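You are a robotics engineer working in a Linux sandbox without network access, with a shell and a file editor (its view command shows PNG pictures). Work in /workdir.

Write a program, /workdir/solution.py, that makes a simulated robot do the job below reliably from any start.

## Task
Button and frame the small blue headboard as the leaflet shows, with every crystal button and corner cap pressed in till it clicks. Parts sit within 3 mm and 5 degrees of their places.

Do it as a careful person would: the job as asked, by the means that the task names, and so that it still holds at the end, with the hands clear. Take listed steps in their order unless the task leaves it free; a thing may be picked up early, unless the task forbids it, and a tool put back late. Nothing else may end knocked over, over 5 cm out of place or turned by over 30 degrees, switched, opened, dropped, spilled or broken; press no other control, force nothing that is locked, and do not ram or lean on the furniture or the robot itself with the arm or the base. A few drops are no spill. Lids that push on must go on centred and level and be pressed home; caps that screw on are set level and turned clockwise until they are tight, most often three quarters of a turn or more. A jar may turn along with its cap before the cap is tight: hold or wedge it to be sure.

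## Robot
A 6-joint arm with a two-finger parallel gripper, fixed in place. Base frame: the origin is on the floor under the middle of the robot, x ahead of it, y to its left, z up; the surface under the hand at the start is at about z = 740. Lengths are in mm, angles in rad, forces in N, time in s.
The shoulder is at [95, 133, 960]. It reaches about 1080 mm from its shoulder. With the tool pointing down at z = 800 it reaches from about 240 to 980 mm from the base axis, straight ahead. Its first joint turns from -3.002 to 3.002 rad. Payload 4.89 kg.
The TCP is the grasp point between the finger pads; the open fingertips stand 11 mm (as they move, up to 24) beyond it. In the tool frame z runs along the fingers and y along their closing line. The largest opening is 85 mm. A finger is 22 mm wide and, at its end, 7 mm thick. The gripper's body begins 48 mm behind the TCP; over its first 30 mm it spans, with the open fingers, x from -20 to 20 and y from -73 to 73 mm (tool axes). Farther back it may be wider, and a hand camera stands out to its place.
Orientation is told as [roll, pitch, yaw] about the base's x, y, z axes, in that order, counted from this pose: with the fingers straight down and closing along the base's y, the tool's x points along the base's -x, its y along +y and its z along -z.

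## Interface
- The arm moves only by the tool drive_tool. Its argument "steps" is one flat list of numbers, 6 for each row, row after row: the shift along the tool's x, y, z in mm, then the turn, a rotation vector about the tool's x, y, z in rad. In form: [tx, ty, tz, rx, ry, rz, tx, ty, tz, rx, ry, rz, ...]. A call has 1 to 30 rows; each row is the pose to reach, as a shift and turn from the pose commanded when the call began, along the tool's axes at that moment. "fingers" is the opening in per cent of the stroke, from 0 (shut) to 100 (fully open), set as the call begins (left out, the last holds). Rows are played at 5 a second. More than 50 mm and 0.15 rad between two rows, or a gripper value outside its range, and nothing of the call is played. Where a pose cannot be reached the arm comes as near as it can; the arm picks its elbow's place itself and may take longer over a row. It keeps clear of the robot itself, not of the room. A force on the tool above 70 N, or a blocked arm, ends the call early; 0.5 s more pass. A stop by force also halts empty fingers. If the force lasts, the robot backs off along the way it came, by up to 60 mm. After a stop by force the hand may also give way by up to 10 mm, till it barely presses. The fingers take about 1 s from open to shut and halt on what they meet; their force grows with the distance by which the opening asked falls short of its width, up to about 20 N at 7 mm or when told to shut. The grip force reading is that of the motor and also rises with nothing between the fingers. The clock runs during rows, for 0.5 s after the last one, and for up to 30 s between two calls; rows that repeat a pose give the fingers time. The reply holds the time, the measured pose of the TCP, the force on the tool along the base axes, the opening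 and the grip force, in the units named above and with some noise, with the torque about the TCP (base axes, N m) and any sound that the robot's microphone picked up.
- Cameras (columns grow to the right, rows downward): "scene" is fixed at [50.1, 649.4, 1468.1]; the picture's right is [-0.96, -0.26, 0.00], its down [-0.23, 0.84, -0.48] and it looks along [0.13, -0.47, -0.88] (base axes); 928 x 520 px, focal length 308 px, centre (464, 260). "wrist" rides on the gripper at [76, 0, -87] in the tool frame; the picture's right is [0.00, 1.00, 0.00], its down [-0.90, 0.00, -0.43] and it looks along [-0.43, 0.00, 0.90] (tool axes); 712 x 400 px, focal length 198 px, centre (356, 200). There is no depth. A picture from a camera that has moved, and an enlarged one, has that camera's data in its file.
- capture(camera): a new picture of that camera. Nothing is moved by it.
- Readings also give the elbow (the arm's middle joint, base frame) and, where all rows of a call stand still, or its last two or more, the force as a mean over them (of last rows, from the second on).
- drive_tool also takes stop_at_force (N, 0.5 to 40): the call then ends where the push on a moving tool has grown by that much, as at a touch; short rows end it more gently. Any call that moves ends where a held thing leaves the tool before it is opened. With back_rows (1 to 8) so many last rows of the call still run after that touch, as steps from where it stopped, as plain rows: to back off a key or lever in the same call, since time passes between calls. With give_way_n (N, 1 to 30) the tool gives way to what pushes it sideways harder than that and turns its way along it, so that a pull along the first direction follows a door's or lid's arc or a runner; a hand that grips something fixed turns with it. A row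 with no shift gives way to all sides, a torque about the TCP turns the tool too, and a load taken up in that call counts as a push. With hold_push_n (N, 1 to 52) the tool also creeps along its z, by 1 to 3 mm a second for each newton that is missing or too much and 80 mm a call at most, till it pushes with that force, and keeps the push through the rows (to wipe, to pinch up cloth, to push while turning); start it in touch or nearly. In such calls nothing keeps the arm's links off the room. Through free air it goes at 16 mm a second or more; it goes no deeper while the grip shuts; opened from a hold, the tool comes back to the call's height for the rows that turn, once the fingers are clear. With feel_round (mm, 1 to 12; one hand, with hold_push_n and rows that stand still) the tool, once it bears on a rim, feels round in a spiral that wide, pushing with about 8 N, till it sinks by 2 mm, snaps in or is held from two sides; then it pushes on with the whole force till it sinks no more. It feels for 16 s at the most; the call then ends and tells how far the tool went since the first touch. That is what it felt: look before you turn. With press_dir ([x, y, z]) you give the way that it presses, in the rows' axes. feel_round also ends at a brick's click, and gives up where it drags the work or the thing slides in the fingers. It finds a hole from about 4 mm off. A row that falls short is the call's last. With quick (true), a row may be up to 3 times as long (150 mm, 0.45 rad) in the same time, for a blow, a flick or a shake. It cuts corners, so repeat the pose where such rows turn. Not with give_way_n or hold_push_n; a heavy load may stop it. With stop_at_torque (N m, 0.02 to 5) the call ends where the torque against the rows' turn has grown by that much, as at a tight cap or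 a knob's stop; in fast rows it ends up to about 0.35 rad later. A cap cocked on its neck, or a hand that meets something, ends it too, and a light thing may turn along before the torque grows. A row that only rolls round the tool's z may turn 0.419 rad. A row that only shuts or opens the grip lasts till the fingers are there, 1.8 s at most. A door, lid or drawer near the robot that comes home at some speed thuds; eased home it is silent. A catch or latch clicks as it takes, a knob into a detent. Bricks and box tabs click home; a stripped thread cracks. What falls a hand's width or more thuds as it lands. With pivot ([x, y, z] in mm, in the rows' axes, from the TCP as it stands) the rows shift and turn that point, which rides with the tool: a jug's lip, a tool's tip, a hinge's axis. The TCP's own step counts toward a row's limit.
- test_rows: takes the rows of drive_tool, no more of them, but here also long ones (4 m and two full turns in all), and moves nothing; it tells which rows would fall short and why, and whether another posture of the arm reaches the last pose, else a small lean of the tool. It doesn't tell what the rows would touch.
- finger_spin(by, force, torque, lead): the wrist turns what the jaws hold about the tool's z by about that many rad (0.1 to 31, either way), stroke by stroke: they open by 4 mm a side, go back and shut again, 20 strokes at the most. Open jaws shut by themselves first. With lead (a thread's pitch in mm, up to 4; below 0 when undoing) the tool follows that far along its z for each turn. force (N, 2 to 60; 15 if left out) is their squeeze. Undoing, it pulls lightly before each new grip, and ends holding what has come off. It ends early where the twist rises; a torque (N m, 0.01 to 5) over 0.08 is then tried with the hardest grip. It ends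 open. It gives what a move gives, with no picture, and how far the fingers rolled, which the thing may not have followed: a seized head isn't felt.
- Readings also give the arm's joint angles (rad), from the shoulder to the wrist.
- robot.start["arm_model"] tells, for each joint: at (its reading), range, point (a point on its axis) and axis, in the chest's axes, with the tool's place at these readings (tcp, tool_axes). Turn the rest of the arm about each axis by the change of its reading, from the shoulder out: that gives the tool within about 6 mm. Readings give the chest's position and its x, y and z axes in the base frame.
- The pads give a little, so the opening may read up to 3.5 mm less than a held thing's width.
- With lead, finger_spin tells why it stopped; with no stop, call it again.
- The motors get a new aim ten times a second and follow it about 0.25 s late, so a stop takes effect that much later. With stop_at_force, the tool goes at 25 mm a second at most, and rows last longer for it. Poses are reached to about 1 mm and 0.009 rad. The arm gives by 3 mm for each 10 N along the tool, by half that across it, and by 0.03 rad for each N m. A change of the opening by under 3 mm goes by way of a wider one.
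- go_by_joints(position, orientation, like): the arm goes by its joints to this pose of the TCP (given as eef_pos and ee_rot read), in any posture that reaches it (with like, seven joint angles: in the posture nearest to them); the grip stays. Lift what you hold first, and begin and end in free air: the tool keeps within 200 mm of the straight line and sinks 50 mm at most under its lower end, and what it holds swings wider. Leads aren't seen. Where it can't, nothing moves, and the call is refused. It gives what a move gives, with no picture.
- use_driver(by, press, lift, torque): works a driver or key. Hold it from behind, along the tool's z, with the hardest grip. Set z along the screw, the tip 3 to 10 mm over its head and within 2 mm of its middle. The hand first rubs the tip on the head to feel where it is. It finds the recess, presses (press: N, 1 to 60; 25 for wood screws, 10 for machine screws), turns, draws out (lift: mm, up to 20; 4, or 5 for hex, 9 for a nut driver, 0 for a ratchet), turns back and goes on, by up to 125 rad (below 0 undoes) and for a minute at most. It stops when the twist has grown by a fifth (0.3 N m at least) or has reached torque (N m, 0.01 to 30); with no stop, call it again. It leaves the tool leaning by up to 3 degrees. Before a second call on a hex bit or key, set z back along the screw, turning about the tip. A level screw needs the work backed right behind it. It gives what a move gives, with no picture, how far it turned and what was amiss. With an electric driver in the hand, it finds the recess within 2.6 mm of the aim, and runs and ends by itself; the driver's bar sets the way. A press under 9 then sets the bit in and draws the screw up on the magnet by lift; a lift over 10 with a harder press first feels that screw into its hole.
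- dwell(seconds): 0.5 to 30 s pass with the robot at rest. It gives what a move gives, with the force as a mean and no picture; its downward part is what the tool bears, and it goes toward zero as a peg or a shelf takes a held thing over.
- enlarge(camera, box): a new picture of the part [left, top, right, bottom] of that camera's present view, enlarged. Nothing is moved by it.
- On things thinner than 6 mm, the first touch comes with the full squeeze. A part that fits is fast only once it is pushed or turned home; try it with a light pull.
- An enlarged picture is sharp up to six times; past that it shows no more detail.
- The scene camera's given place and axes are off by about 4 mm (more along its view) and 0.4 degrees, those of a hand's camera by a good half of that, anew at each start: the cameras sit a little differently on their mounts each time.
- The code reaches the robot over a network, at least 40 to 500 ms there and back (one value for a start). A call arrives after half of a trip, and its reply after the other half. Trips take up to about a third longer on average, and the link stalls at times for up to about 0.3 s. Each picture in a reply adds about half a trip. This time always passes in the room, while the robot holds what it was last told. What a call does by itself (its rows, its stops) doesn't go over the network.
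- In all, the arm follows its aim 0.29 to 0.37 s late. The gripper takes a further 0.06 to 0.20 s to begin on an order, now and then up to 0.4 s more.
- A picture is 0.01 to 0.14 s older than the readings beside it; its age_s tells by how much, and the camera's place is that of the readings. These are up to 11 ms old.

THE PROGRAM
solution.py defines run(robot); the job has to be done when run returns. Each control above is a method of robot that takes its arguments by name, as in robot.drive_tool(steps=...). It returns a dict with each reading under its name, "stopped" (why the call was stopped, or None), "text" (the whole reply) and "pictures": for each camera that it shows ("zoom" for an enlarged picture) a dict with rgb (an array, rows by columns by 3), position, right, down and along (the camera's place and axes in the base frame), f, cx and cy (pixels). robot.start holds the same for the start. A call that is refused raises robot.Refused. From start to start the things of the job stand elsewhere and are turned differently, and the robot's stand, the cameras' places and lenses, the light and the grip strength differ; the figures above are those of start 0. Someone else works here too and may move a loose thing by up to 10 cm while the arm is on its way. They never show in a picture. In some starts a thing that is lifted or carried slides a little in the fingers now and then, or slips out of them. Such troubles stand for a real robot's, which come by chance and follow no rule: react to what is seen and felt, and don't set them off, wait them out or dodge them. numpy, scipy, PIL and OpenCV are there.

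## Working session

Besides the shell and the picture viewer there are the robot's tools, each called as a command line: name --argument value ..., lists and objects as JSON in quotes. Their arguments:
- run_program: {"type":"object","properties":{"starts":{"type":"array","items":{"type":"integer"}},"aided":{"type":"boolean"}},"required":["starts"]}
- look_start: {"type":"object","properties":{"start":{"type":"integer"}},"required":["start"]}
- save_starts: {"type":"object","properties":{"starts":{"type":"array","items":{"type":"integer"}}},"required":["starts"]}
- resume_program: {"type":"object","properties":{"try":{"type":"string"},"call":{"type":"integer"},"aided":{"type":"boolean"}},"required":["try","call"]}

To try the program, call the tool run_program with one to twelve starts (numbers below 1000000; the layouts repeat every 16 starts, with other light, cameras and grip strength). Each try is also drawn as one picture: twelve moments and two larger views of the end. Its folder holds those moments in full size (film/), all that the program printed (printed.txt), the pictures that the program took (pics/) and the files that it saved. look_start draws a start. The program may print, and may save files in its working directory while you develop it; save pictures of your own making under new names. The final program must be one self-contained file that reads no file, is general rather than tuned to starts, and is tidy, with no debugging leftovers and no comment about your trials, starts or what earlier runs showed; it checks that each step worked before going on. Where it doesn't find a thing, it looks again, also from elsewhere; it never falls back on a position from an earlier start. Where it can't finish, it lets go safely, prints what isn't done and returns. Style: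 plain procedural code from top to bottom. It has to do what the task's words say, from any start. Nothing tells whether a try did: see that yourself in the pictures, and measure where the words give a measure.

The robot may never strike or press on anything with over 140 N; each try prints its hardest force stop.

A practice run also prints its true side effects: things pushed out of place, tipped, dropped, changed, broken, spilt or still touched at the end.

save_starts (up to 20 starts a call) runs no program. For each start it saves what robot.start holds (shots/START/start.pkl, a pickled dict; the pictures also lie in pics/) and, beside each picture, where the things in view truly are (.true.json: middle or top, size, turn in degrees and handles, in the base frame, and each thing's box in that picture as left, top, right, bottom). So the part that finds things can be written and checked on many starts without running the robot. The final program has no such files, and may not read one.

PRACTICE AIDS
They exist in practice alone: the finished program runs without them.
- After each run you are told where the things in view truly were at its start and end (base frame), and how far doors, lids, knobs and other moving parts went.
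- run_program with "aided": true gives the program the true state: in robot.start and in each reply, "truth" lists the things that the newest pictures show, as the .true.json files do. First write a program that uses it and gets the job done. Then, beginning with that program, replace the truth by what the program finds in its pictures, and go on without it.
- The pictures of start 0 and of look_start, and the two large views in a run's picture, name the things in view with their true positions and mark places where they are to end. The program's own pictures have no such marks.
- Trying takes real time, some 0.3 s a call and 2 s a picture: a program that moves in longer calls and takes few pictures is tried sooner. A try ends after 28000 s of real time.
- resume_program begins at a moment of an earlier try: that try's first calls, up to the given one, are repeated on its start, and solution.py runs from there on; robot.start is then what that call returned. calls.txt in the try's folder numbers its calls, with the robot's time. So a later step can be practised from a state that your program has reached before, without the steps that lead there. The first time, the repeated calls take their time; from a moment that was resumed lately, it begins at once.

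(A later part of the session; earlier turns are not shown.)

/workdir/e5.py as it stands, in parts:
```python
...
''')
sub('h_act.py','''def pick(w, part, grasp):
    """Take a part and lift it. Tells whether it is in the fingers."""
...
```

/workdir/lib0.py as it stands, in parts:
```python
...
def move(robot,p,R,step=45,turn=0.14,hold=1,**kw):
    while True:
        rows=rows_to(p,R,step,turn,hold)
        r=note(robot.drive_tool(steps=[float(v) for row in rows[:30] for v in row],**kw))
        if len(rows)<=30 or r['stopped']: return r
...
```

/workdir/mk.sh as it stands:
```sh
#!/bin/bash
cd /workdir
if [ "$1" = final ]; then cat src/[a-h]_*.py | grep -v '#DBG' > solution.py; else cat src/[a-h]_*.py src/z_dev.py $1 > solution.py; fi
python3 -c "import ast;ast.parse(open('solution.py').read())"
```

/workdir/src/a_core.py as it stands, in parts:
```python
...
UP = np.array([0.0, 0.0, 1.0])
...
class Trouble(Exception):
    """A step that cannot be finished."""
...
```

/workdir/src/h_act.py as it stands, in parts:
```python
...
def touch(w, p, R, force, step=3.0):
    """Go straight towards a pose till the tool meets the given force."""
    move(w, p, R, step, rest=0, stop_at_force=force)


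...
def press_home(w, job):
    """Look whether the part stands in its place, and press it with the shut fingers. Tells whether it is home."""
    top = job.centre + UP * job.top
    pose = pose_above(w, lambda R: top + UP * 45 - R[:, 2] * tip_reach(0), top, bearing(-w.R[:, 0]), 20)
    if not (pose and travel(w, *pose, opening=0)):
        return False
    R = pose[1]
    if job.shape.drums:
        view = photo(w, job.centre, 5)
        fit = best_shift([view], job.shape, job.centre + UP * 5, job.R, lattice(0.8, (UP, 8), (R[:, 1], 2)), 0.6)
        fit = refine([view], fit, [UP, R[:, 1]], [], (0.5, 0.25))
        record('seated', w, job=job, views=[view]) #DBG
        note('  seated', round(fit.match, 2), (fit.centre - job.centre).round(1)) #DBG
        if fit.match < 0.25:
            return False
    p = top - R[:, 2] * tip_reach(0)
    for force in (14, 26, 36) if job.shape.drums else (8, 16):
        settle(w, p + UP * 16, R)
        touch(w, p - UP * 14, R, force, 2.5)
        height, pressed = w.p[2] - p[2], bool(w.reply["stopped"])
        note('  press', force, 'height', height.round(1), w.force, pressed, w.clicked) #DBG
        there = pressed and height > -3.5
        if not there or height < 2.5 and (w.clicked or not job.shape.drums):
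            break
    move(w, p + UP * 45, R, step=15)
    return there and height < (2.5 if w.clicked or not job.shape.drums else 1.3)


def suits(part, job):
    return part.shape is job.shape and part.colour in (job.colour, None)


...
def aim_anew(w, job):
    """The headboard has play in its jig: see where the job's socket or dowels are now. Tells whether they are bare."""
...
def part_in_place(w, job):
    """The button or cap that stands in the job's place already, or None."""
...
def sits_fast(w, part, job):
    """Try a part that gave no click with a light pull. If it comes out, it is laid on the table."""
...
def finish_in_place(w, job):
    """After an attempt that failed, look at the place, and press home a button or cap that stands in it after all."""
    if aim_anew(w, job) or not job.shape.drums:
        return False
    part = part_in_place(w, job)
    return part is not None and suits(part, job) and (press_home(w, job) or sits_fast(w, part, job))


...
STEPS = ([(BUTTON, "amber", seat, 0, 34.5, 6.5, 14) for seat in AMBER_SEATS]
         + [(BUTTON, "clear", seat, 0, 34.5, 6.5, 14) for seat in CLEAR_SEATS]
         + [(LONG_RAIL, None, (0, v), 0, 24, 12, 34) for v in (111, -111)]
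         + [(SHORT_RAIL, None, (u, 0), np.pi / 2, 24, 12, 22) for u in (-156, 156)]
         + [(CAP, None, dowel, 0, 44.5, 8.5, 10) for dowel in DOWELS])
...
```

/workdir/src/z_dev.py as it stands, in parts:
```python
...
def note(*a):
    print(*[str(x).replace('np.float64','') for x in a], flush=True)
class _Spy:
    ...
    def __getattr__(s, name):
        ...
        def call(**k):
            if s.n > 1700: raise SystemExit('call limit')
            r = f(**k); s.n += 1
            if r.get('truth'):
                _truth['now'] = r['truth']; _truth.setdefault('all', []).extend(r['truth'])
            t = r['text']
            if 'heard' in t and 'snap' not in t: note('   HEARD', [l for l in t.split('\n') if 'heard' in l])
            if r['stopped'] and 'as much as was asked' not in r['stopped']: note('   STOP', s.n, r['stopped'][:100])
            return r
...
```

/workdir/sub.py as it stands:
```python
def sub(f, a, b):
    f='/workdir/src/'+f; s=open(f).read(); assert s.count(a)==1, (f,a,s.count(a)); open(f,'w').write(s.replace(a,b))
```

```bash
cd /workdir && cat src/f_look.py src/e_room.py; for d in runs/033*; do echo $d; grep -n "press\|JOB\|in place\|aim\|pull\|FAULT\|Not fin" $d/printed.txt | tail -40; done
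```

```text
# ---------------------------------------------------------------- looking for the parts

def search_grid(w, middle, half):
    """A grid along the headboard's axes, and which of its places lie on the table and off the leaflet."""
    grid = middle + np.dstack(np.meshgrid(*[np.arange(-reach, reach + 1, 2.5) for reach in half]))
    places = on_board(w.board, grid, -SOCKET_HEIGHT)
    searched = np.all((grid > w.table_low - 25) & (grid < w.table_high + 25), -1)
    for piece in leaflet_solids(w) if w.leaflet else []:
        searched &= distance_to(piece, places + UP * 12) > 4
    return places, searched


def board_place(w, points):
    return ((points - w.board[:3]) @ turn(UP * w.board[3]))[..., :2]


def survey(w):
    """Look over the whole table, each time from other places. List what lies on it, and where more may lie."""
    away, views = w.board[3] + np.pi / 2, []
    shift = [(0, 0), (70, 35), (-70, -20), (35, 70)][w.surveys % 4]
    w.surveys += 1
    sweep = 1 if board_place(w, w.p)[0] < 0 else -1
    for v, end, count in ((-150, 520, 6), (15, -520, 5), (175, 520, 6)):
        for u in np.linspace(-end, end, count) * sweep:
            views += look_from(w, on_board(w.board, np.add((u, v), shift), -SOCKET_HEIGHT), 400, 2.7, away)
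    if len(views) < 4:
        raise Trouble("the table cannot be looked over")
    record('survey', w, views=views) #DBG
    if w.table_low is None:
        find_table(w, views)
    w.holder = find_holder(w, views) or w.holder
    w.leaflet = w.leaflet or find_leaflet(w, views)
    w.loose = find_rails(w, views)
    middle, half = (w.table_low + w.table_high) / 2, (w.table_high - w.table_low) / 2
    w.loose += find_round_parts(w, views, *search_grid(w, middle, half + 25), 45)
    doubtful = [part.centre for part in w.loose if part.shape.drums and 0.38 < part.match < 0.7]
    hints = w.slips[-1:] + doubtful + odd_places(w, views, *search_grid(w, middle, half - 20))
    w.hints = sorted(hints, key=lambda place: misses_at(w, place))[:8]
    for part in w.loose:
        part.checked = False
    report_survey(w) #DBG


def look_at_rail(w, part):
    """A rail as it lies now, from views of its two ends and its middle; None where it is gone."""
    yaw, views = w.board[3] + np.pi / 2 + wrap(bearing(part.R[:, 0]) - w.board[3] - np.pi / 2, np.pi), []
    for along, side in ((-1, 0), (0, 70 * np.sign((w.arm.base - part.centre) @ heading(yaw + np.pi / 2))), (1, 0)):
        views += look_from(w, part.centre + heading(yaw) * along * (part.shape.radius - 45), 230, 2.5, yaw, side)
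    record('rail', w, part=part, views=views) #DBG
    if not views:
        return None
    fit = fit_rail(w, views, rail_guesses(w, views, [part.shape], part.centre, yaw, w.loose) + [part], w.loose)
    if fit:
        fit.checked = True
        w.loose.append(fit)
    report_look(w, part, [fit] if fit else []) #DBG
    return fit


def look_around(w, place, count=3):
    """List anew the buttons and caps around a place, from so many views near by."""
    yaw = w.board[3] + np.pi / 2 + (0, 1.2, -1.2)[misses_at(w, place) % 3]
    views = []
    for swing, side in ((0, -65), (0, 65), (0.9, 70)):
        if len(views) < count:
            views += look_from(w, place, 200, 3, yaw + swing, side)
    if len(views) < 2:
        return []
    record('look', w, part=SimpleNamespace(centre=place), views=views) #DBG
    places, searched = search_grid(w, board_place(w, place), (50, 50))
    searched &= np.linalg.norm((places - place)[..., :2], axis=-1) < 50
    found = find_round_parts(w, views, places, searched, 6)
    for fit in found:
        fit.checked = True

    def seen_anew(other):
        return other.shape.drums and (np.linalg.norm((other.centre - place)[:2]) <= 44
                                      or any(np.linalg.norm(other.centre - fit.centre) <= 17 for fit in found))

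    w.loose = [other for other in w.loose if not seen_anew(other)] + found
    report_look(w, SimpleNamespace(centre=place), found) #DBG
    return found


def look_closely(w, part):
    """Look at a listed part from near by. Gives the part as it lies now, or None where it is gone."""
    w.loose = [other for other in w.loose if other is not part]
    if not part.shape.drums:
        return look_at_rail(w, part)
    found = look_around(w, part.centre, 3 if part.R[2, 2] < 0.95 or part.match < 0.5 else 2)
    found = [fit for fit in found if np.linalg.norm((fit.centre - part.centre)[:2]) < 30]
    if not found:
        note_miss(w, part.centre)
    return min(found, key=lambda fit: np.linalg.norm(fit.centre - part.centre), default=None)


def misses_at(w, place):
    return sum(np.linalg.norm((miss.place - place)[:2]) < 20 for miss in w.missed)


def note_miss(w, place, R=None):
    w.missed.append(SimpleNamespace(place=place, R=R))


# ---------------------------------------------------------------- solids in the room

def solid(centre, R, half, round_=False, margin=0.0):
    """A box, or a drum round its z, with the room that the hand has to leave around it."""
    return SimpleNamespace(centre=np.asarray(centre, float), R=R, half=np.array(half, float),
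                           round=round_, margin=margin)


def part_solids(shape, centre, R):
    if shape.drums:
        return [solid(centre + R[:, 2] * (low + high) / 2, R, (radius, radius, (high - low) / 2), True)
                for radius, low, high in shape.drums]
    return [solid(centre, R, (shape.radius - 28, 14, 12)),
            solid(centre + R[:, 2] * (shape.lap - 6), R, (shape.radius, 14, 6))]


def furniture(w):
    """The headboard in its jig, the parts fixed to it, and the holder."""
    R = turn(UP * w.board[3])

    def block(u, v, half_u, half_v, height):
        return solid(on_board(w.board, (u, v), height / 2 - SOCKET_HEIGHT), R, (half_u, half_v, height / 2))

    solids = [block(0, 0, 170, 125, 12), block(0, 0, 140, 95, 28), block(0, 0, 125, 80, 30.5)]
    for side in (-1, 1):
        solids += [block(0, 134.5 * side, 69, 8.5, 12), block(178.5 * side, 0, 8.5, 50, 12)]
    solids += [block(u, v, 4, 4, DOWEL_HEIGHT) for u, v in DOWELS]
    if w.holder:
        solids.append(solid(w.holder.centre, w.holder.R, HOLDER_HALF, margin=1.0))
    return solids + [piece for part in w.fixed for piece in part_solids(part.shape, part.centre, part.R)]


def leaflet_solids(w):
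    """The leaning sheet and the stand behind it; where it was not seen, all that room is left free."""
    sheet = w.leaflet or SimpleNamespace(centre=on_board(w.board, (0, 190), -SOCKET_HEIGHT), R=turn(UP * w.board[3]))
    half = 213 if w.leaflet else 300
    leaning = sheet.R @ turn([-np.pi / 6, 0, 0])
    return [solid(sheet.centre + leaning @ [0, 60, 150], leaning, (half, 60, 152), margin=12.0),
            solid(sheet.centre + sheet.R @ [0, 200, 130], sheet.R, (half, 50, 130), margin=12.0)]


def distance_to(piece, points):
    """Distance of points from a solid, below zero inside it."""
    x, y, z = np.moveaxis(np.abs((points - piece.centre) @ piece.R), -1, 0)
    gaps = [np.hypot(x, y) - piece.half[0]] if piece.round else [x - piece.half[0], y - piece.half[1]]
    gaps.append(z - piece.half[2])
    return np.sqrt(sum(np.maximum(gap, 0) ** 2 for gap in gaps)) + np.minimum(np.maximum.reduce(gaps), 0)


def floor_under(w, places, solids):
    """Height of the highest level face under each place."""
    floor = np.full(places.shape[:-1], w.table)
    for piece in solids:
        level = np.concatenate([places[..., :2], np.full_like(places[..., :1], piece.centre[2])], -1)
        floor = np.where(distance_to(piece, level) < 0, np.maximum(floor, piece.centre[2] + piece.half[2]), floor)
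    return floor


def solids_of(parts):
    return [piece for part in parts for piece in part_solids(part.shape, part.centre, part.R)]


def standing_solids(w):
    """All that is not a loose part, with whatever may stand behind and beside the table."""
    solids = furniture(w) + leaflet_solids(w)
    if w.table_low is not None:
        R = turn(UP * w.board[3])
        solids += [solid(on_board(w.board, (0, w.table_high[1] + 130), 300), R, (900, 100, 400)),
                   solid(on_board(w.board, (w.table_high[0] + 190, 0)), R, (100, 500, 200)),
                   solid(on_board(w.board, (w.table_low[0] - 250, 0)), R, (100, 500, 200))]
    return solids


def all_solids(w, but=None):
    return standing_solids(w) + solids_of([part for part in w.loose if part is not but])


def nearby(solids, place, reach):
    """The solids that a hand working within reach of a place may meet."""
    return [piece for piece in solids if distance_to(piece, place) < reach + 250 * (piece.half[2] > 40)]


def hand_balls(opening):
    """The hand as balls in the tool frame: x, y, z and radius."""
    tip, half = tip_reach(opening), opening / 2
    balls = [(0, y, -68, 24) for y in (-46, -23, 0, 23, 46)] + [(0, 0, z, 42) for z in (-110, -140, -170)]
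    balls += [(0, 0, -205, 48), (0, 0, -242, 63), (74, 0, -98, 21), (85, 0, -102, 21), (55, 0, -115, 21),
              (-38, 0, -98, 24), (-38, 0, -112, 24)]
    for side in (-1, 1):
        balls += [(x, side * (half + out), tip - back, 0) for x in (-11, -5.5, 0, 5.5, 11)
                  for out, back in ((0, 0), (7, 0), (0, 8), (13, 8), (0, 18), (13, 18), (0, 28), (13, 28))]
        balls += [(x, side * (half + out), tip - back, 11) for x in (-7, 7)
                  for out, back in ((10, 40), (22, 50), (24, 62))]
    return np.array(balls, float)


def clearance(w, p, R, opening, solids, held=None):
    """For each of many tool poses, the least room between the hand, with what it holds, and the room's solids."""
    balls = hand_balls(opening)
    if held:
        points = held.offset + held.shape.edges[::5 if held.shape.drums else 2, :3] @ held.R.T
        balls = np.vstack([balls, np.c_[points, np.zeros(len(points))]])
    posture = solve_arm(w.arm, p, R)
    joints = np.stack([posture.knuckle, posture.knuckle - w.arm.side * posture.normal], 1)
    points = np.concatenate([p[:, None] + balls[:, :3] @ np.swapaxes(R, 1, 2), joints], 1)
    radii = np.r_[balls[:, 3], 66, 66]
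    underside = points[..., 2] - radii
    room = underside.min(1) - w.table
    for piece in solids:
        near = underside.min(0) < piece.centre[2] + np.abs(piece.R[2]) @ piece.half + 40
        if near.any():
            room = np.minimum(room, (distance_to(piece, points[:, near]) - radii[near]).min(1) - piece.margin)
    return room


def reachable(w, p, R, spare=12.0):
    posture = solve_arm(w.arm, p, R)
    return ((posture.spare > spare) & (np.abs(posture.spin) < w.arm.spin_limit - 0.08)
            & (np.linalg.norm((posture.wrist - w.arm.base)[..., :2], axis=-1) > 290))


def spin_change(w, p, R):
    return np.abs(solve_arm(w.arm, p, R).spin - solve_arm(w.arm, w.p, w.R).spin)


# ---------------------------------------------------------------- getting about

def arrived(w, p, R, slack=15.0):
    return np.linalg.norm(w.p - p) < slack and Rotation.from_matrix(w.R.T @ R).magnitude() < 0.01 * slack


def settle(w, p, R, step=25.0):
    """Go straight to a pose and take out what is left of the error."""
    for _ in range(4):
        if arrived(w, p, R, 0.5) or move(w, p, R, step, rest=0)["stopped"]:
            break


def travel(w, p, R, opening=None):
    """Go to a pose by the lowest way that is clear. Tells whether the hand got there."""
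    solids, step = all_solids(w), 28.0 if w.held else 45.0
    back = -heading(w.board[3] + np.pi / 2)
    ways = [[(p, R)]]
    for pull in (0, 80, 160):
        for rise in (0, 15, 35, 70, 130, 220):
            z = max(w.p[2], p[2]) + rise
            ways.append([(np.r_[w.p[:2], z] + back * pull, w.R), (np.r_[p[:2], z] + back * pull, R), (p, R)])
    best, most_room = None, -np.inf
    for way in ways:
        legs = [path(w, start, goal, step) for start, goal in zip([(w.p, w.R)] + way, way)]
        places, turns = map(np.array, zip(*legs[len(legs) // 2]))
        room = clearance(w, places, turns, max(w.opening, opening or 0), solids, w.held).min()
        if all(solve_arm(w.arm, *map(np.array, zip(*leg))).spare.min() > 3 for leg in legs) and room > most_room:
            best, most_room = sum(legs, []), room
        if most_room > 9:
            break
    note('travel', round(most_room), len(best or [])) if most_room < 9 else None #DBG
    if most_room < 0:
        return False
    drive(w, best + best[-1:], opening)
    note('NOT ARRIVED', (w.p-p).round(1), w.reply['stopped'], w.reply['joint angles']) if not arrived(w, p, R) else None #DBG
    return arrived(w, p, R)


def pose_above(w, place_of, target, yaw, opening):
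    """The most upright pose that is reachable and clear; place_of gives the TCP's place for the tool's axes."""
    across = np.cross(UP, unit((w.arm.base - target) * [1, 1, 0]))
    choices = sorted(((lean, swing) for lean in np.arange(0, 0.9, 0.05) for swing in np.arange(-7, 8) * 0.4),
                     key=lambda choice: choice[0] + 0.25 * abs(choice[1]))
    R = np.array([turn(across * lean) @ hand(yaw + swing) for lean, swing in choices])
    p = np.array([place_of(axes) for axes in R])
    good = reachable(w, p, R, 20) & (clearance(w, p, R, opening, all_solids(w)) > 8)
    return (p[good.argmax()], R[good.argmax()]) if good.any() else None


def look_from(w, target, distance, zoom, yaw, side=0.0):
    """Picture of a place from above, a little from the side; an empty list where the arm cannot get there."""
    pose = pose_above(w, lambda R: camera_pose(w, target, R, distance) + R[:, 1] * side, target, yaw, 60)
    if not (pose and travel(w, *pose, opening=60)):
        return []
    return [photo(w, target, zoom)]
runs/033_start127
147:  press 26 height 0.2 [0.4 0.8 3. ] True False
148:  press 36 height 0.1 [-13.8  -4.8  32.1] False False
152:  pull [-0.1 -0.1  0. ] [-0.5 -1.   0.3] stopped in row 3: the force on the tool changed by as much as was asked; the commanded pose now lies on the row's line, as far along as the tool got
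173:  aim socket 0.28 [4.7 6.6 0. ]
174:  in place? 0.7 [ 0.  -0.4  1.3] amber
176:  press 14 height 0.2 [0.2 0.9 0.7] True False
177:  press 26 height 0.1 [0.  0.2 4.1] True False
178:  press 36 height 0.1 [-4.5 -1.8 28.2] False False
207:  aim socket 0.29 [4.6 6.9 0. ]
208:  in place? 0.72 [ 0.  -0.7  0.7] amber
210:  press 14 height 0.2 [ 0.1 -0.5 -0.3] True False
211:  press 26 height -0.0 [-0.1  0.1  3.6] True False
212:  press 36 height 0.1 [-5.8 -3.1 31.7] False False
229:  aim socket 0.3 [7.9 4.9 0. ]
230:  in place? 0.72 [-0.3 -0.1  2.2] amber
232:  press 14 height 0.3 [-0.1  0.   0. ] True False
233:  press 26 height 0.2 [-0.5 -0.5  2.9] True False
234:  press 36 height -0.0 [-10.2  -4.3  28.3] False False
238:  pull [-0.1 -0.2 -0.1] [-0.1  0.7  0.6] stopped in row 3: the force on the tool changed by as much as was asked; the commanded pose now lies on the row's line, as far along as the tool got
262:  aim socket 0.26 [6.6 3.6 0. ]
263:  in place? 0.72 [-0.3 -1.   0.4] amber
265:  press 14 height 0.1 [0.1 1.  1.3] True False
266:  press 26 height 0.1 [-0.8  0.1  2.5] True False
267:  press 36 height -0.1 [-4.7 -0.2 26.6] False False
285:  aim socket 0.25 [-1.9 -5.1  0. ]
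286:  in place? 0.72 [ 0.  -0.4  1. ] amber
288:  press 14 height 0.3 [0.1 0.5 0.8] True False
289:  press 26 height 0.1 [-0.2 -1.4  3. ] True False
290:  press 36 height -0.0 [-7.9 -3.7 32.6] False False
304:  aim socket 0.22 [-2.1 -5.1  0. ]
305:  in place? 0.72 [ 0.3 -1.   1. ] amber
307:  press 14 height 0.2 [0.7 0.9 0.6] True False
308:  press 26 height 0.1 [-0.7  0.   4.2] True False
309:  press 36 height 0.1 [-7.  -3.7 29.8] False False
343:  aim socket 0.25 [-2.2 -5.   0. ]
344:  in place? 0.72 [ 0.  -0.7  1. ] amber
346:  press 14 height 0.1 [0.6 0.9 0.6] True False
347:  press 26 height 0.3 [-0.6 -0.4  4.3] True False
348:  press 36 height 0.1 [-7.7 -2.9 30.9] False False
351:Not finished: no amber button could be fitted. Still to fit: 3 x amber button, 6 x clear button, 2 x long rail, 2 x short rail, 4 x cap
runs/033_start128
330:  press 26 height -0.1 [-1.2 -0.5  4.5] True False
331:  press 36 height -0.3 [-7.9 -5.  30.2] False False
361:  aim socket 0.24 [-4.6 -6.2  0. ]
362:  in place? 0.76 [ 0.7 -0.3  0.3] amber
364:  press 14 height -0.2 [-1.   0.4  0.6] True False
365:  press 26 height -0.2 [ 0.5 -0.9  0.9] True False
366:  press 36 height -0.1 [-0.9  0.2  4.1] True False
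367:JOB 2 amber button 1463.0
375:FAULT press skipped
376:  aim socket 0.29 [-2.  -3.2  0. ]
377:  in place? 0.8 [ 1.  -0.3  1.7] amber
378:FAULT press skipped
382:  pull [-0.3  0.   8.3] [ 0.1  0.4 -0.6] None
419:  press 14 height -0.1 [-0.4 -0.3  2.1] True True
420:JOB 3 amber button 1663.1
428:FAULT press skipped once
429:  aim socket 0.29 [ 6.9 -5.6  0. ]
430:  in place? 0.8 [0.7 0.3 1.4] amber
432:  press 14 height -0.3 [-0.4 -0.9  1.5] True True
433:JOB 4 clear button 1716.2
442:  press 14 height -0.1 [-1.7  0.2  0.1] True True
443:JOB 5 clear button 1764.0
444:FAULT place shifted
467:  aim socket 0.99 [-3.2 -3.2  0. ]
477:  press 14 height -0.1 [ 0.3 -0.8  1.1] True True
478:JOB 6 clear button 1898.9
487:  press 14 height -0.3 [-0.6  0.1  0.8] True True
488:JOB 7 clear button 1949.5
497:  press 14 height -0.2 [-0.1  0.2  0.7] True True
498:JOB 8 clear button 1998.7
507:  press 14 height -0.3 [-0.4 -1.1  0. ] True True
508:JOB 9 clear button 2044.4
525:  press 14 height -0.2 [-0.6 -0.2  1.4] True True
526:JOB 10 long rail 2155.3
536:  press 8 height -0.8 [0.  0.  0.3] True False
537:JOB 11 long rail 2221.4
538:FAULT place shifted
554:  press 8 height -0.7 [-0.3  0.3  0.5] True False
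555:JOB 12 short rail 2308.8
556:FAULT place shifted
runs/033_start3
150:  in place? 0.76 [ 0.7  0.3 -0.2] amber
152:  press 14 height 0.4 [0.  0.7 0.3] True False
153:  press 26 height 0.4 [-0.8 -0.1  2.5] True False
154:  press 36 height 0.2 [-4.5 -1.1 29. ] False False
184:  aim socket 0.32 [-5.7  1.6  0. ]
185:  in place? 0.77 [1.  0.  0.7] amber
187:  press 14 height 0.4 [ 1.3 -1.1  0.5] True False
188:  press 26 height 0.5 [-1.   0.   2.9] True False
189:  press 36 height 0.1 [-8.9 -2.  32.8] False False
220:  aim socket 0.32 [-5.6  1.5  0. ]
221:  in place? 0.79 [1.  0.3 0.1] amber
223:  press 14 height 0.5 [0.2 0.2 1. ] True False
224:  press 26 height 0.5 [-0.3 -0.7  1.8] True False
225:  press 36 height 0.1 [-9.2 -3.1 31.8] False False
254:  aim socket 0.26 [-5.5  1.5  0. ]
255:  in place? 0.77 [0.7 0.3 0.3] amber
257:  press 14 height 0.4 [-0.3  0.3 -0.7] True False
258:  press 26 height 0.3 [-0.7 -0.1  3.5] True False
259:  press 36 height 0.2 [-11.1  -1.3  29.8] False False
289:  aim socket 0.26 [-5.5  1.   0. ]
290:  in place? 0.79 [0.7 0.  0.7] amber
292:  press 14 height 0.5 [ 0.1 -0.6  0.8] True False
293:  press 26 height 0.4 [-0.5  0.5  3.4] True False
294:  press 36 height 0.4 [-5.1 -1.4 29.6] False False
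324:  aim socket 0.32 [-5.   1.4  0. ]
325:  in place? 0.77 [0.7 0.  0.4] amber
327:  press 14 height 0.3 [-0.2  0.8  0.3] True False
328:  press 26 height 0.5 [-0.2 -0.3  2.9] True False
329:  press 36 height 0.3 [-9.9 -2.6 32.4] False False
362:  aim socket 0.28 [-5.6  1.1  0. ]
363:  in place? 0.78 [1.  0.  0.4] amber
365:  press 14 height 0.4 [-0.5 -0.2  0.3] True False
366:  press 26 height 0.5 [-1.   0.5  1.9] True False
367:  press 36 height 0.3 [-9.4 -2.5 29.6] False False
400:  aim socket 0.22 [ 3.5 -4.3  0. ]
401:  in place? 0.79 [1.  0.3 0.1] amber
403:  press 14 height 0.4 [-0.9 -0.1  0.5] True False
404:  press 26 height 0.4 [-1.5 -0.2  2.9] True False
405:  press 36 height 0.1 [-7.4 -1.8 29.9] False False
406:Not finished: no amber button could be fitted. Still to fit: 3 x amber button, 6 x clear button, 2 x long rail, 2 x short rail, 4 x cap
```

```bash
cd /workdir && python3 - <<'E'
from sub import sub
sub('h_act.py','''        touch(w, p - UP * 14, R, force, 2.5)
        height, pressed = w.p[2] - p[2], bool(w.reply["stopped"])
        note('  press', force, 'height', height.round(1), w.force, pressed, w.clicked) #DBG
        there = pressed and height > -3.5
        if not there or height < 2.5 and (w.clicked or not job.shape.drums):
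            break
    move(w, p + UP * 45, R, step=15)
    return there and height < (2.5 if w.clicked or not job.shape.drums else 1.3)
''','''        touch(w, p - UP * max(14, force / 2), R, force, 2.5)
        height = w.p[2] - p[2]
        note('  press', force, 'height', height.round(1), w.force, bool(w.reply['stopped']), w.clicked) #DBG
        there = height > -3.5 and (bool(w.reply["stopped"]) or w.force[2] > force / 2)
        home = there and (height < 2.5 if w.clicked or not job.shape.drums else height < 1.3 and force > 20)
        if home or not there:
            break
    move(w, p + UP * 45, R, step=15)
    return home
''')
sub('h_act.py','''    if aim_anew(w, job) or not job.shape.drums:
        return False
    part = part_in_place(w, job)
    return part is not None and suits(part, job) and (press_home(w, job) or sits_fast(w, part, job))
''','''    for _ in range(4):
        if aim_anew(w, job) or not job.shape.drums:
            return False
        part = part_in_place(w, job)
        if part is None or not suits(part, job):
            return False
        if press_home(w, job) or sits_fast(w, part, job):
            return True
    raise Trouble(f"a {job.name} neither goes home nor comes out of its place")
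''')
sub('z_dev.py','s.n > 1700','s.n > 2200')
E
cat > src/x_fault.py <<'E'

def list_jobs(w): return [make_job(w, *s) for s in STEPS]
_press, _mk, _calls = press_home, make_job, Counter()
def press_home(w, job):
    k = len(w.fixed); _calls[k] += 1
    if k in (1, 14) and _calls[k] <= 2:
        note('FAULT press result hidden', _press(w, job)); w.clicked = False; return False
    if k in (15,) and _calls[k] <= 2:
        note('FAULT press skipped'); return False
    if k in (13,) and _calls[k] <= 1:
        note('FAULT press skipped once'); return False
    return _press(w, job)
def make_job(w, *step):
    job = _mk(w, *step); k = len(w.fixed)
    if k in (12, 16):
        job.centre = job.centre + job.R[:, 1] * (3.8 if k == 16 else 5.2); job.nudges = job.nudges[:3]; note('FAULT place shifted')
    return job
E
./mk.sh src/x_fault.py; sed -n 540,600p runs/033_start128/printed.txt | cut -c1-200
```

```text
  grasp ('direct', 'lean 0 T 0 open 40 room 13.9')
  hover 1.0 [0. 0. 0.]
  down [ 0.6 -0.9  0.1] [0.1 0.6 0.2] False
  grip 28.2 [ 0.2 -0.6  1.3]
    sink 29.9 [-1.2  0.2 29.8] [0.3 0.6 0.7]
  insert (0, 0) height 33.8 stop 4.0 [0.3 0.6 0.7] True False lean 0.0
    sink 29.9 [-0.1 -0.  29.9] [ 0.7 -0.2  1.7]
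  insert (1.3, 0) height 33.9 stop 4.0 [ 0.7 -0.2  1.7] True False lean 0.0
    sink 29.8 [ 0.3  0.2 29.8] [-0.6 -0.4  4. ]
  insert (-1.3, 0) height 33.8 stop 4.0 [-0.6 -0.4  4. ] True False lean 0.0
    sink 28.1 [-2.9  0.7 14.2] [-2.5  3.   2.1]
    sink 14.2 [-2.4 -0.7 11.4] [-3.7 -0.2 -0.9]
    sink 11.4 [-1.9 -1.4  1.7] [-3.6 -4.8  3.1]
  insert (2.8, 0) height 5.7 stop 4.0 [-3.6 -4.8  3.1] False False lean 0.0
  press 8 height -0.7 [-0.3  0.3  0.5] True False
JOB 12 short rail 2308.8
FAULT place shifted
 look 1691 [279.   6.] sho [279   6] t0 m0.90 e[-1.1  0.   0.2]
  grasp ('direct', 'lean 0 T 0 open 40 room 13.9')
  hover 0.99 [0. 0. 0.]
call limit
```

run_program --starts '[3,128]'

```text
start 3: the program ran to its end; ended at 2270 s after 1764 calls; force stops 0; side effects: hb cap on the floor; picture: runs/034_start3/film.png
truly, at the start (base frame, mm): long frame rail middle [910.0, 47.0, 752.0], turned 45.0 degrees; short frame rail middle [766.0, 82.0, 752.0], turned 42.0 degrees; long frame rail middle [1020.0, 31.0, 752.0], turned 40.0 degrees; short frame rail middle [886.0, 128.0, 752.0], turned -134.0 degrees; clear crystal button middle [341.0, 453.0, 754.0], turned -42.0 degrees; clear crystal button middle [477.0, 265.0, 754.0], turned 180.0 degrees; clear crystal button middle [264.0, 523.0, 754.0], turned 54.0 degrees; clear crystal button middle [433.0, 421.0, 754.0], turned -157.0 degrees; clear crystal button middle [531.0, 688.0, 754.0], turned 153.0 degrees; clear crystal button middle [587.0, 590.0, 754.0], turned 15.0 degrees; amber crystal button middle [332.0, 732.0, 750.0], turned -175.0 degrees; amber crystal button middle [307.0, 675.0, 754.0], turned 98.0 degrees; amber crystal button middle [343.0, 517.0, 754.0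], turned -139.0 degrees; amber crystal button middle [445.0, 738.0, 754.0], turned -153.0 degrees; corner cap middle [447.0, 383.0, 748.0], turned -171.0 degrees; corner cap middle [675.0, 510.0, 748.0], turned -53.0 degrees
truly, at the end (base frame, mm): long frame rail middle [582.0, 227.0, 764.0], turned 135.0 degrees; short frame rail middle [551.0, 416.0, 764.0], turned 45.0 degrees; long frame rail middle [739.0, 384.0, 764.0], turned 135.0 degrees; short frame rail middle [771.0, 195.0, 764.0], turned -135.0 degrees; clear crystal button middle [651.0, 393.0, 768.0], turned -49.0 degrees; clear crystal button middle [732.0, 234.0, 768.0], turned 162.0 degrees; clear crystal button middle [747.0, 297.0, 768.0], turned 11.0 degrees; clear crystal button middle [669.0, 219.0, 768.0], turned 171.0 degrees; clear crystal button middle [573.0, 315.0, 768.0], turned 120.0 degrees; clear crystal button middle [588.0, 378.0, 768.0], turned -2.0 degrees; amber crystal button middle [636.0, 330.0, 768.0], turned 140.0 degrees; amber crystal button middle [699.0, 345.0, 768.0], turned 54.0 degrees; amber crystal button middle [621.0, 267.0, 768.0], turned 179.0 degrees; amber crystal button middle [684.0, 282.0, 768.0], turned 163.0 degrees; corner cap middle [385.0, 396.0, 748.0], turned 140.0 degrees; corner cap middle [471.0, 338.0, 785.0], turned -152.0 degrees
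                                                                                                                                                                                                                                                                                                                                                                                                                                                                                                                                                                                                                                                                                                                                                                                                                                                                                                                                                                                                                                                                                                                                                                                                                                                                                                                                                                                                                                                                                                                                                                                                                                                                                                                                                                                                                                                                                                                                                                                                                                                                                                                                                                                                                                                                                                                                                                                                                                                                                                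                                                                                                end

start 128: the program ran to its end; ended at 2571 s after 1823 calls; force stops 0; side effects: none; picture: runs/034_start128/film.png
truly, at the start (base frame, mm): long frame rail middle [813.0, 47.0, 752.0], turned -134.0 degrees; short frame rail middle [474.0, 155.0, 752.0], turned -36.0 degrees; long frame rail middle [946.0, 58.0, 752.0], turned 38.0 degrees; short frame rail middle [790.0, 113.0, 752.0], turned 48.0 degrees; clear crystal button middle [303.0, 489.0, 754.0], turned 105.0 degrees; clear crystal button middle [221.0, 492.0, 754.0], turned -111.0 degrees; clear crystal button middle [180.0, 484.0, 754.0], turned -44.0 degrees; clear crystal button middle [188.0, 611.0, 754.0], turned -70.0 degrees; clear crystal button middle [345.0, 397.0, 754.0], turned 142.0 degrees; clear crystal button middle [272.0, 392.0, 754.0], turned 21.0 degrees; amber crystal button middle [509.0, 641.0, 754.0], turned -113.0 degrees; amber crystal button middle [291.0, 668.0, 754.0], turned -94.0 degrees; amber crystal button middle [462.0, 477.0, 754.0], turned 89.0 degrees; amber crystal button middle [574.0, 573.0, 754.0], turned 148.0 degrees; corner cap middle [258.0, 441.0, 748.0], turned -124.0 degrees; corner cap middle [128.0, 501.0, 748.0], turned -63.0 degrees
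truly, at the end (base frame, mm): long frame rail middle [509.0, 228.0, 764.0], turned -45.0 degrees; short frame rail middle [477.0, 417.0, 764.0], turned 45.0 degrees; long frame rail middle [666.0, 386.0, 764.0], turned 135.0 degrees; short frame rail middle [698.0, 196.0, 764.0], turned 45.0 degrees; clear crystal button middle [675.0, 297.0, 768.0], turned 73.0 degrees; clear crystal button middle [579.0, 394.0, 768.0], turned 94.0 degrees; clear crystal button middle [598.0, 220.0, 768.0], turned -89.0 degrees; clear crystal button middle [501.0, 316.0, 768.0], turned -115.0 degrees; clear crystal button middle [516.0, 379.0, 768.0], turned 126.0 degrees; clear crystal button middle [660.0, 234.0, 768.0], turned -6.0 degrees; amber crystal button middle [564.0, 331.0, 768.0], turned -143.0 degrees; amber crystal button middle [549.0, 268.0, 768.0], turned 170.0 degrees; amber crystal button middle [612.0, 283.0, 768.0], turned 57.0 degrees; amber crystal button middle [627.0, 345.0, 768.0], turned 132.0 degrees; corner cap middle [711.0, 28.0, 748.0], turned -15.0 degrees; corner cap middle [128.0, 501.0, 748.0], turned -63.0 degrees
                                                                                                                                                                                                                                                                                                                                                                                                                                                                                                                                                                                                                                                                                                                                                                                                                                                                                                                                                                                                                                                                                                                                                                                                                                                                                        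                                                                                                                                                                                                                                                                                                                                                                                                                                                                                                                                                                                                                                                                                                                                                                                                                                                                                                                                                                                                                                                                                                                                                                                                                                                                                                        end
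```

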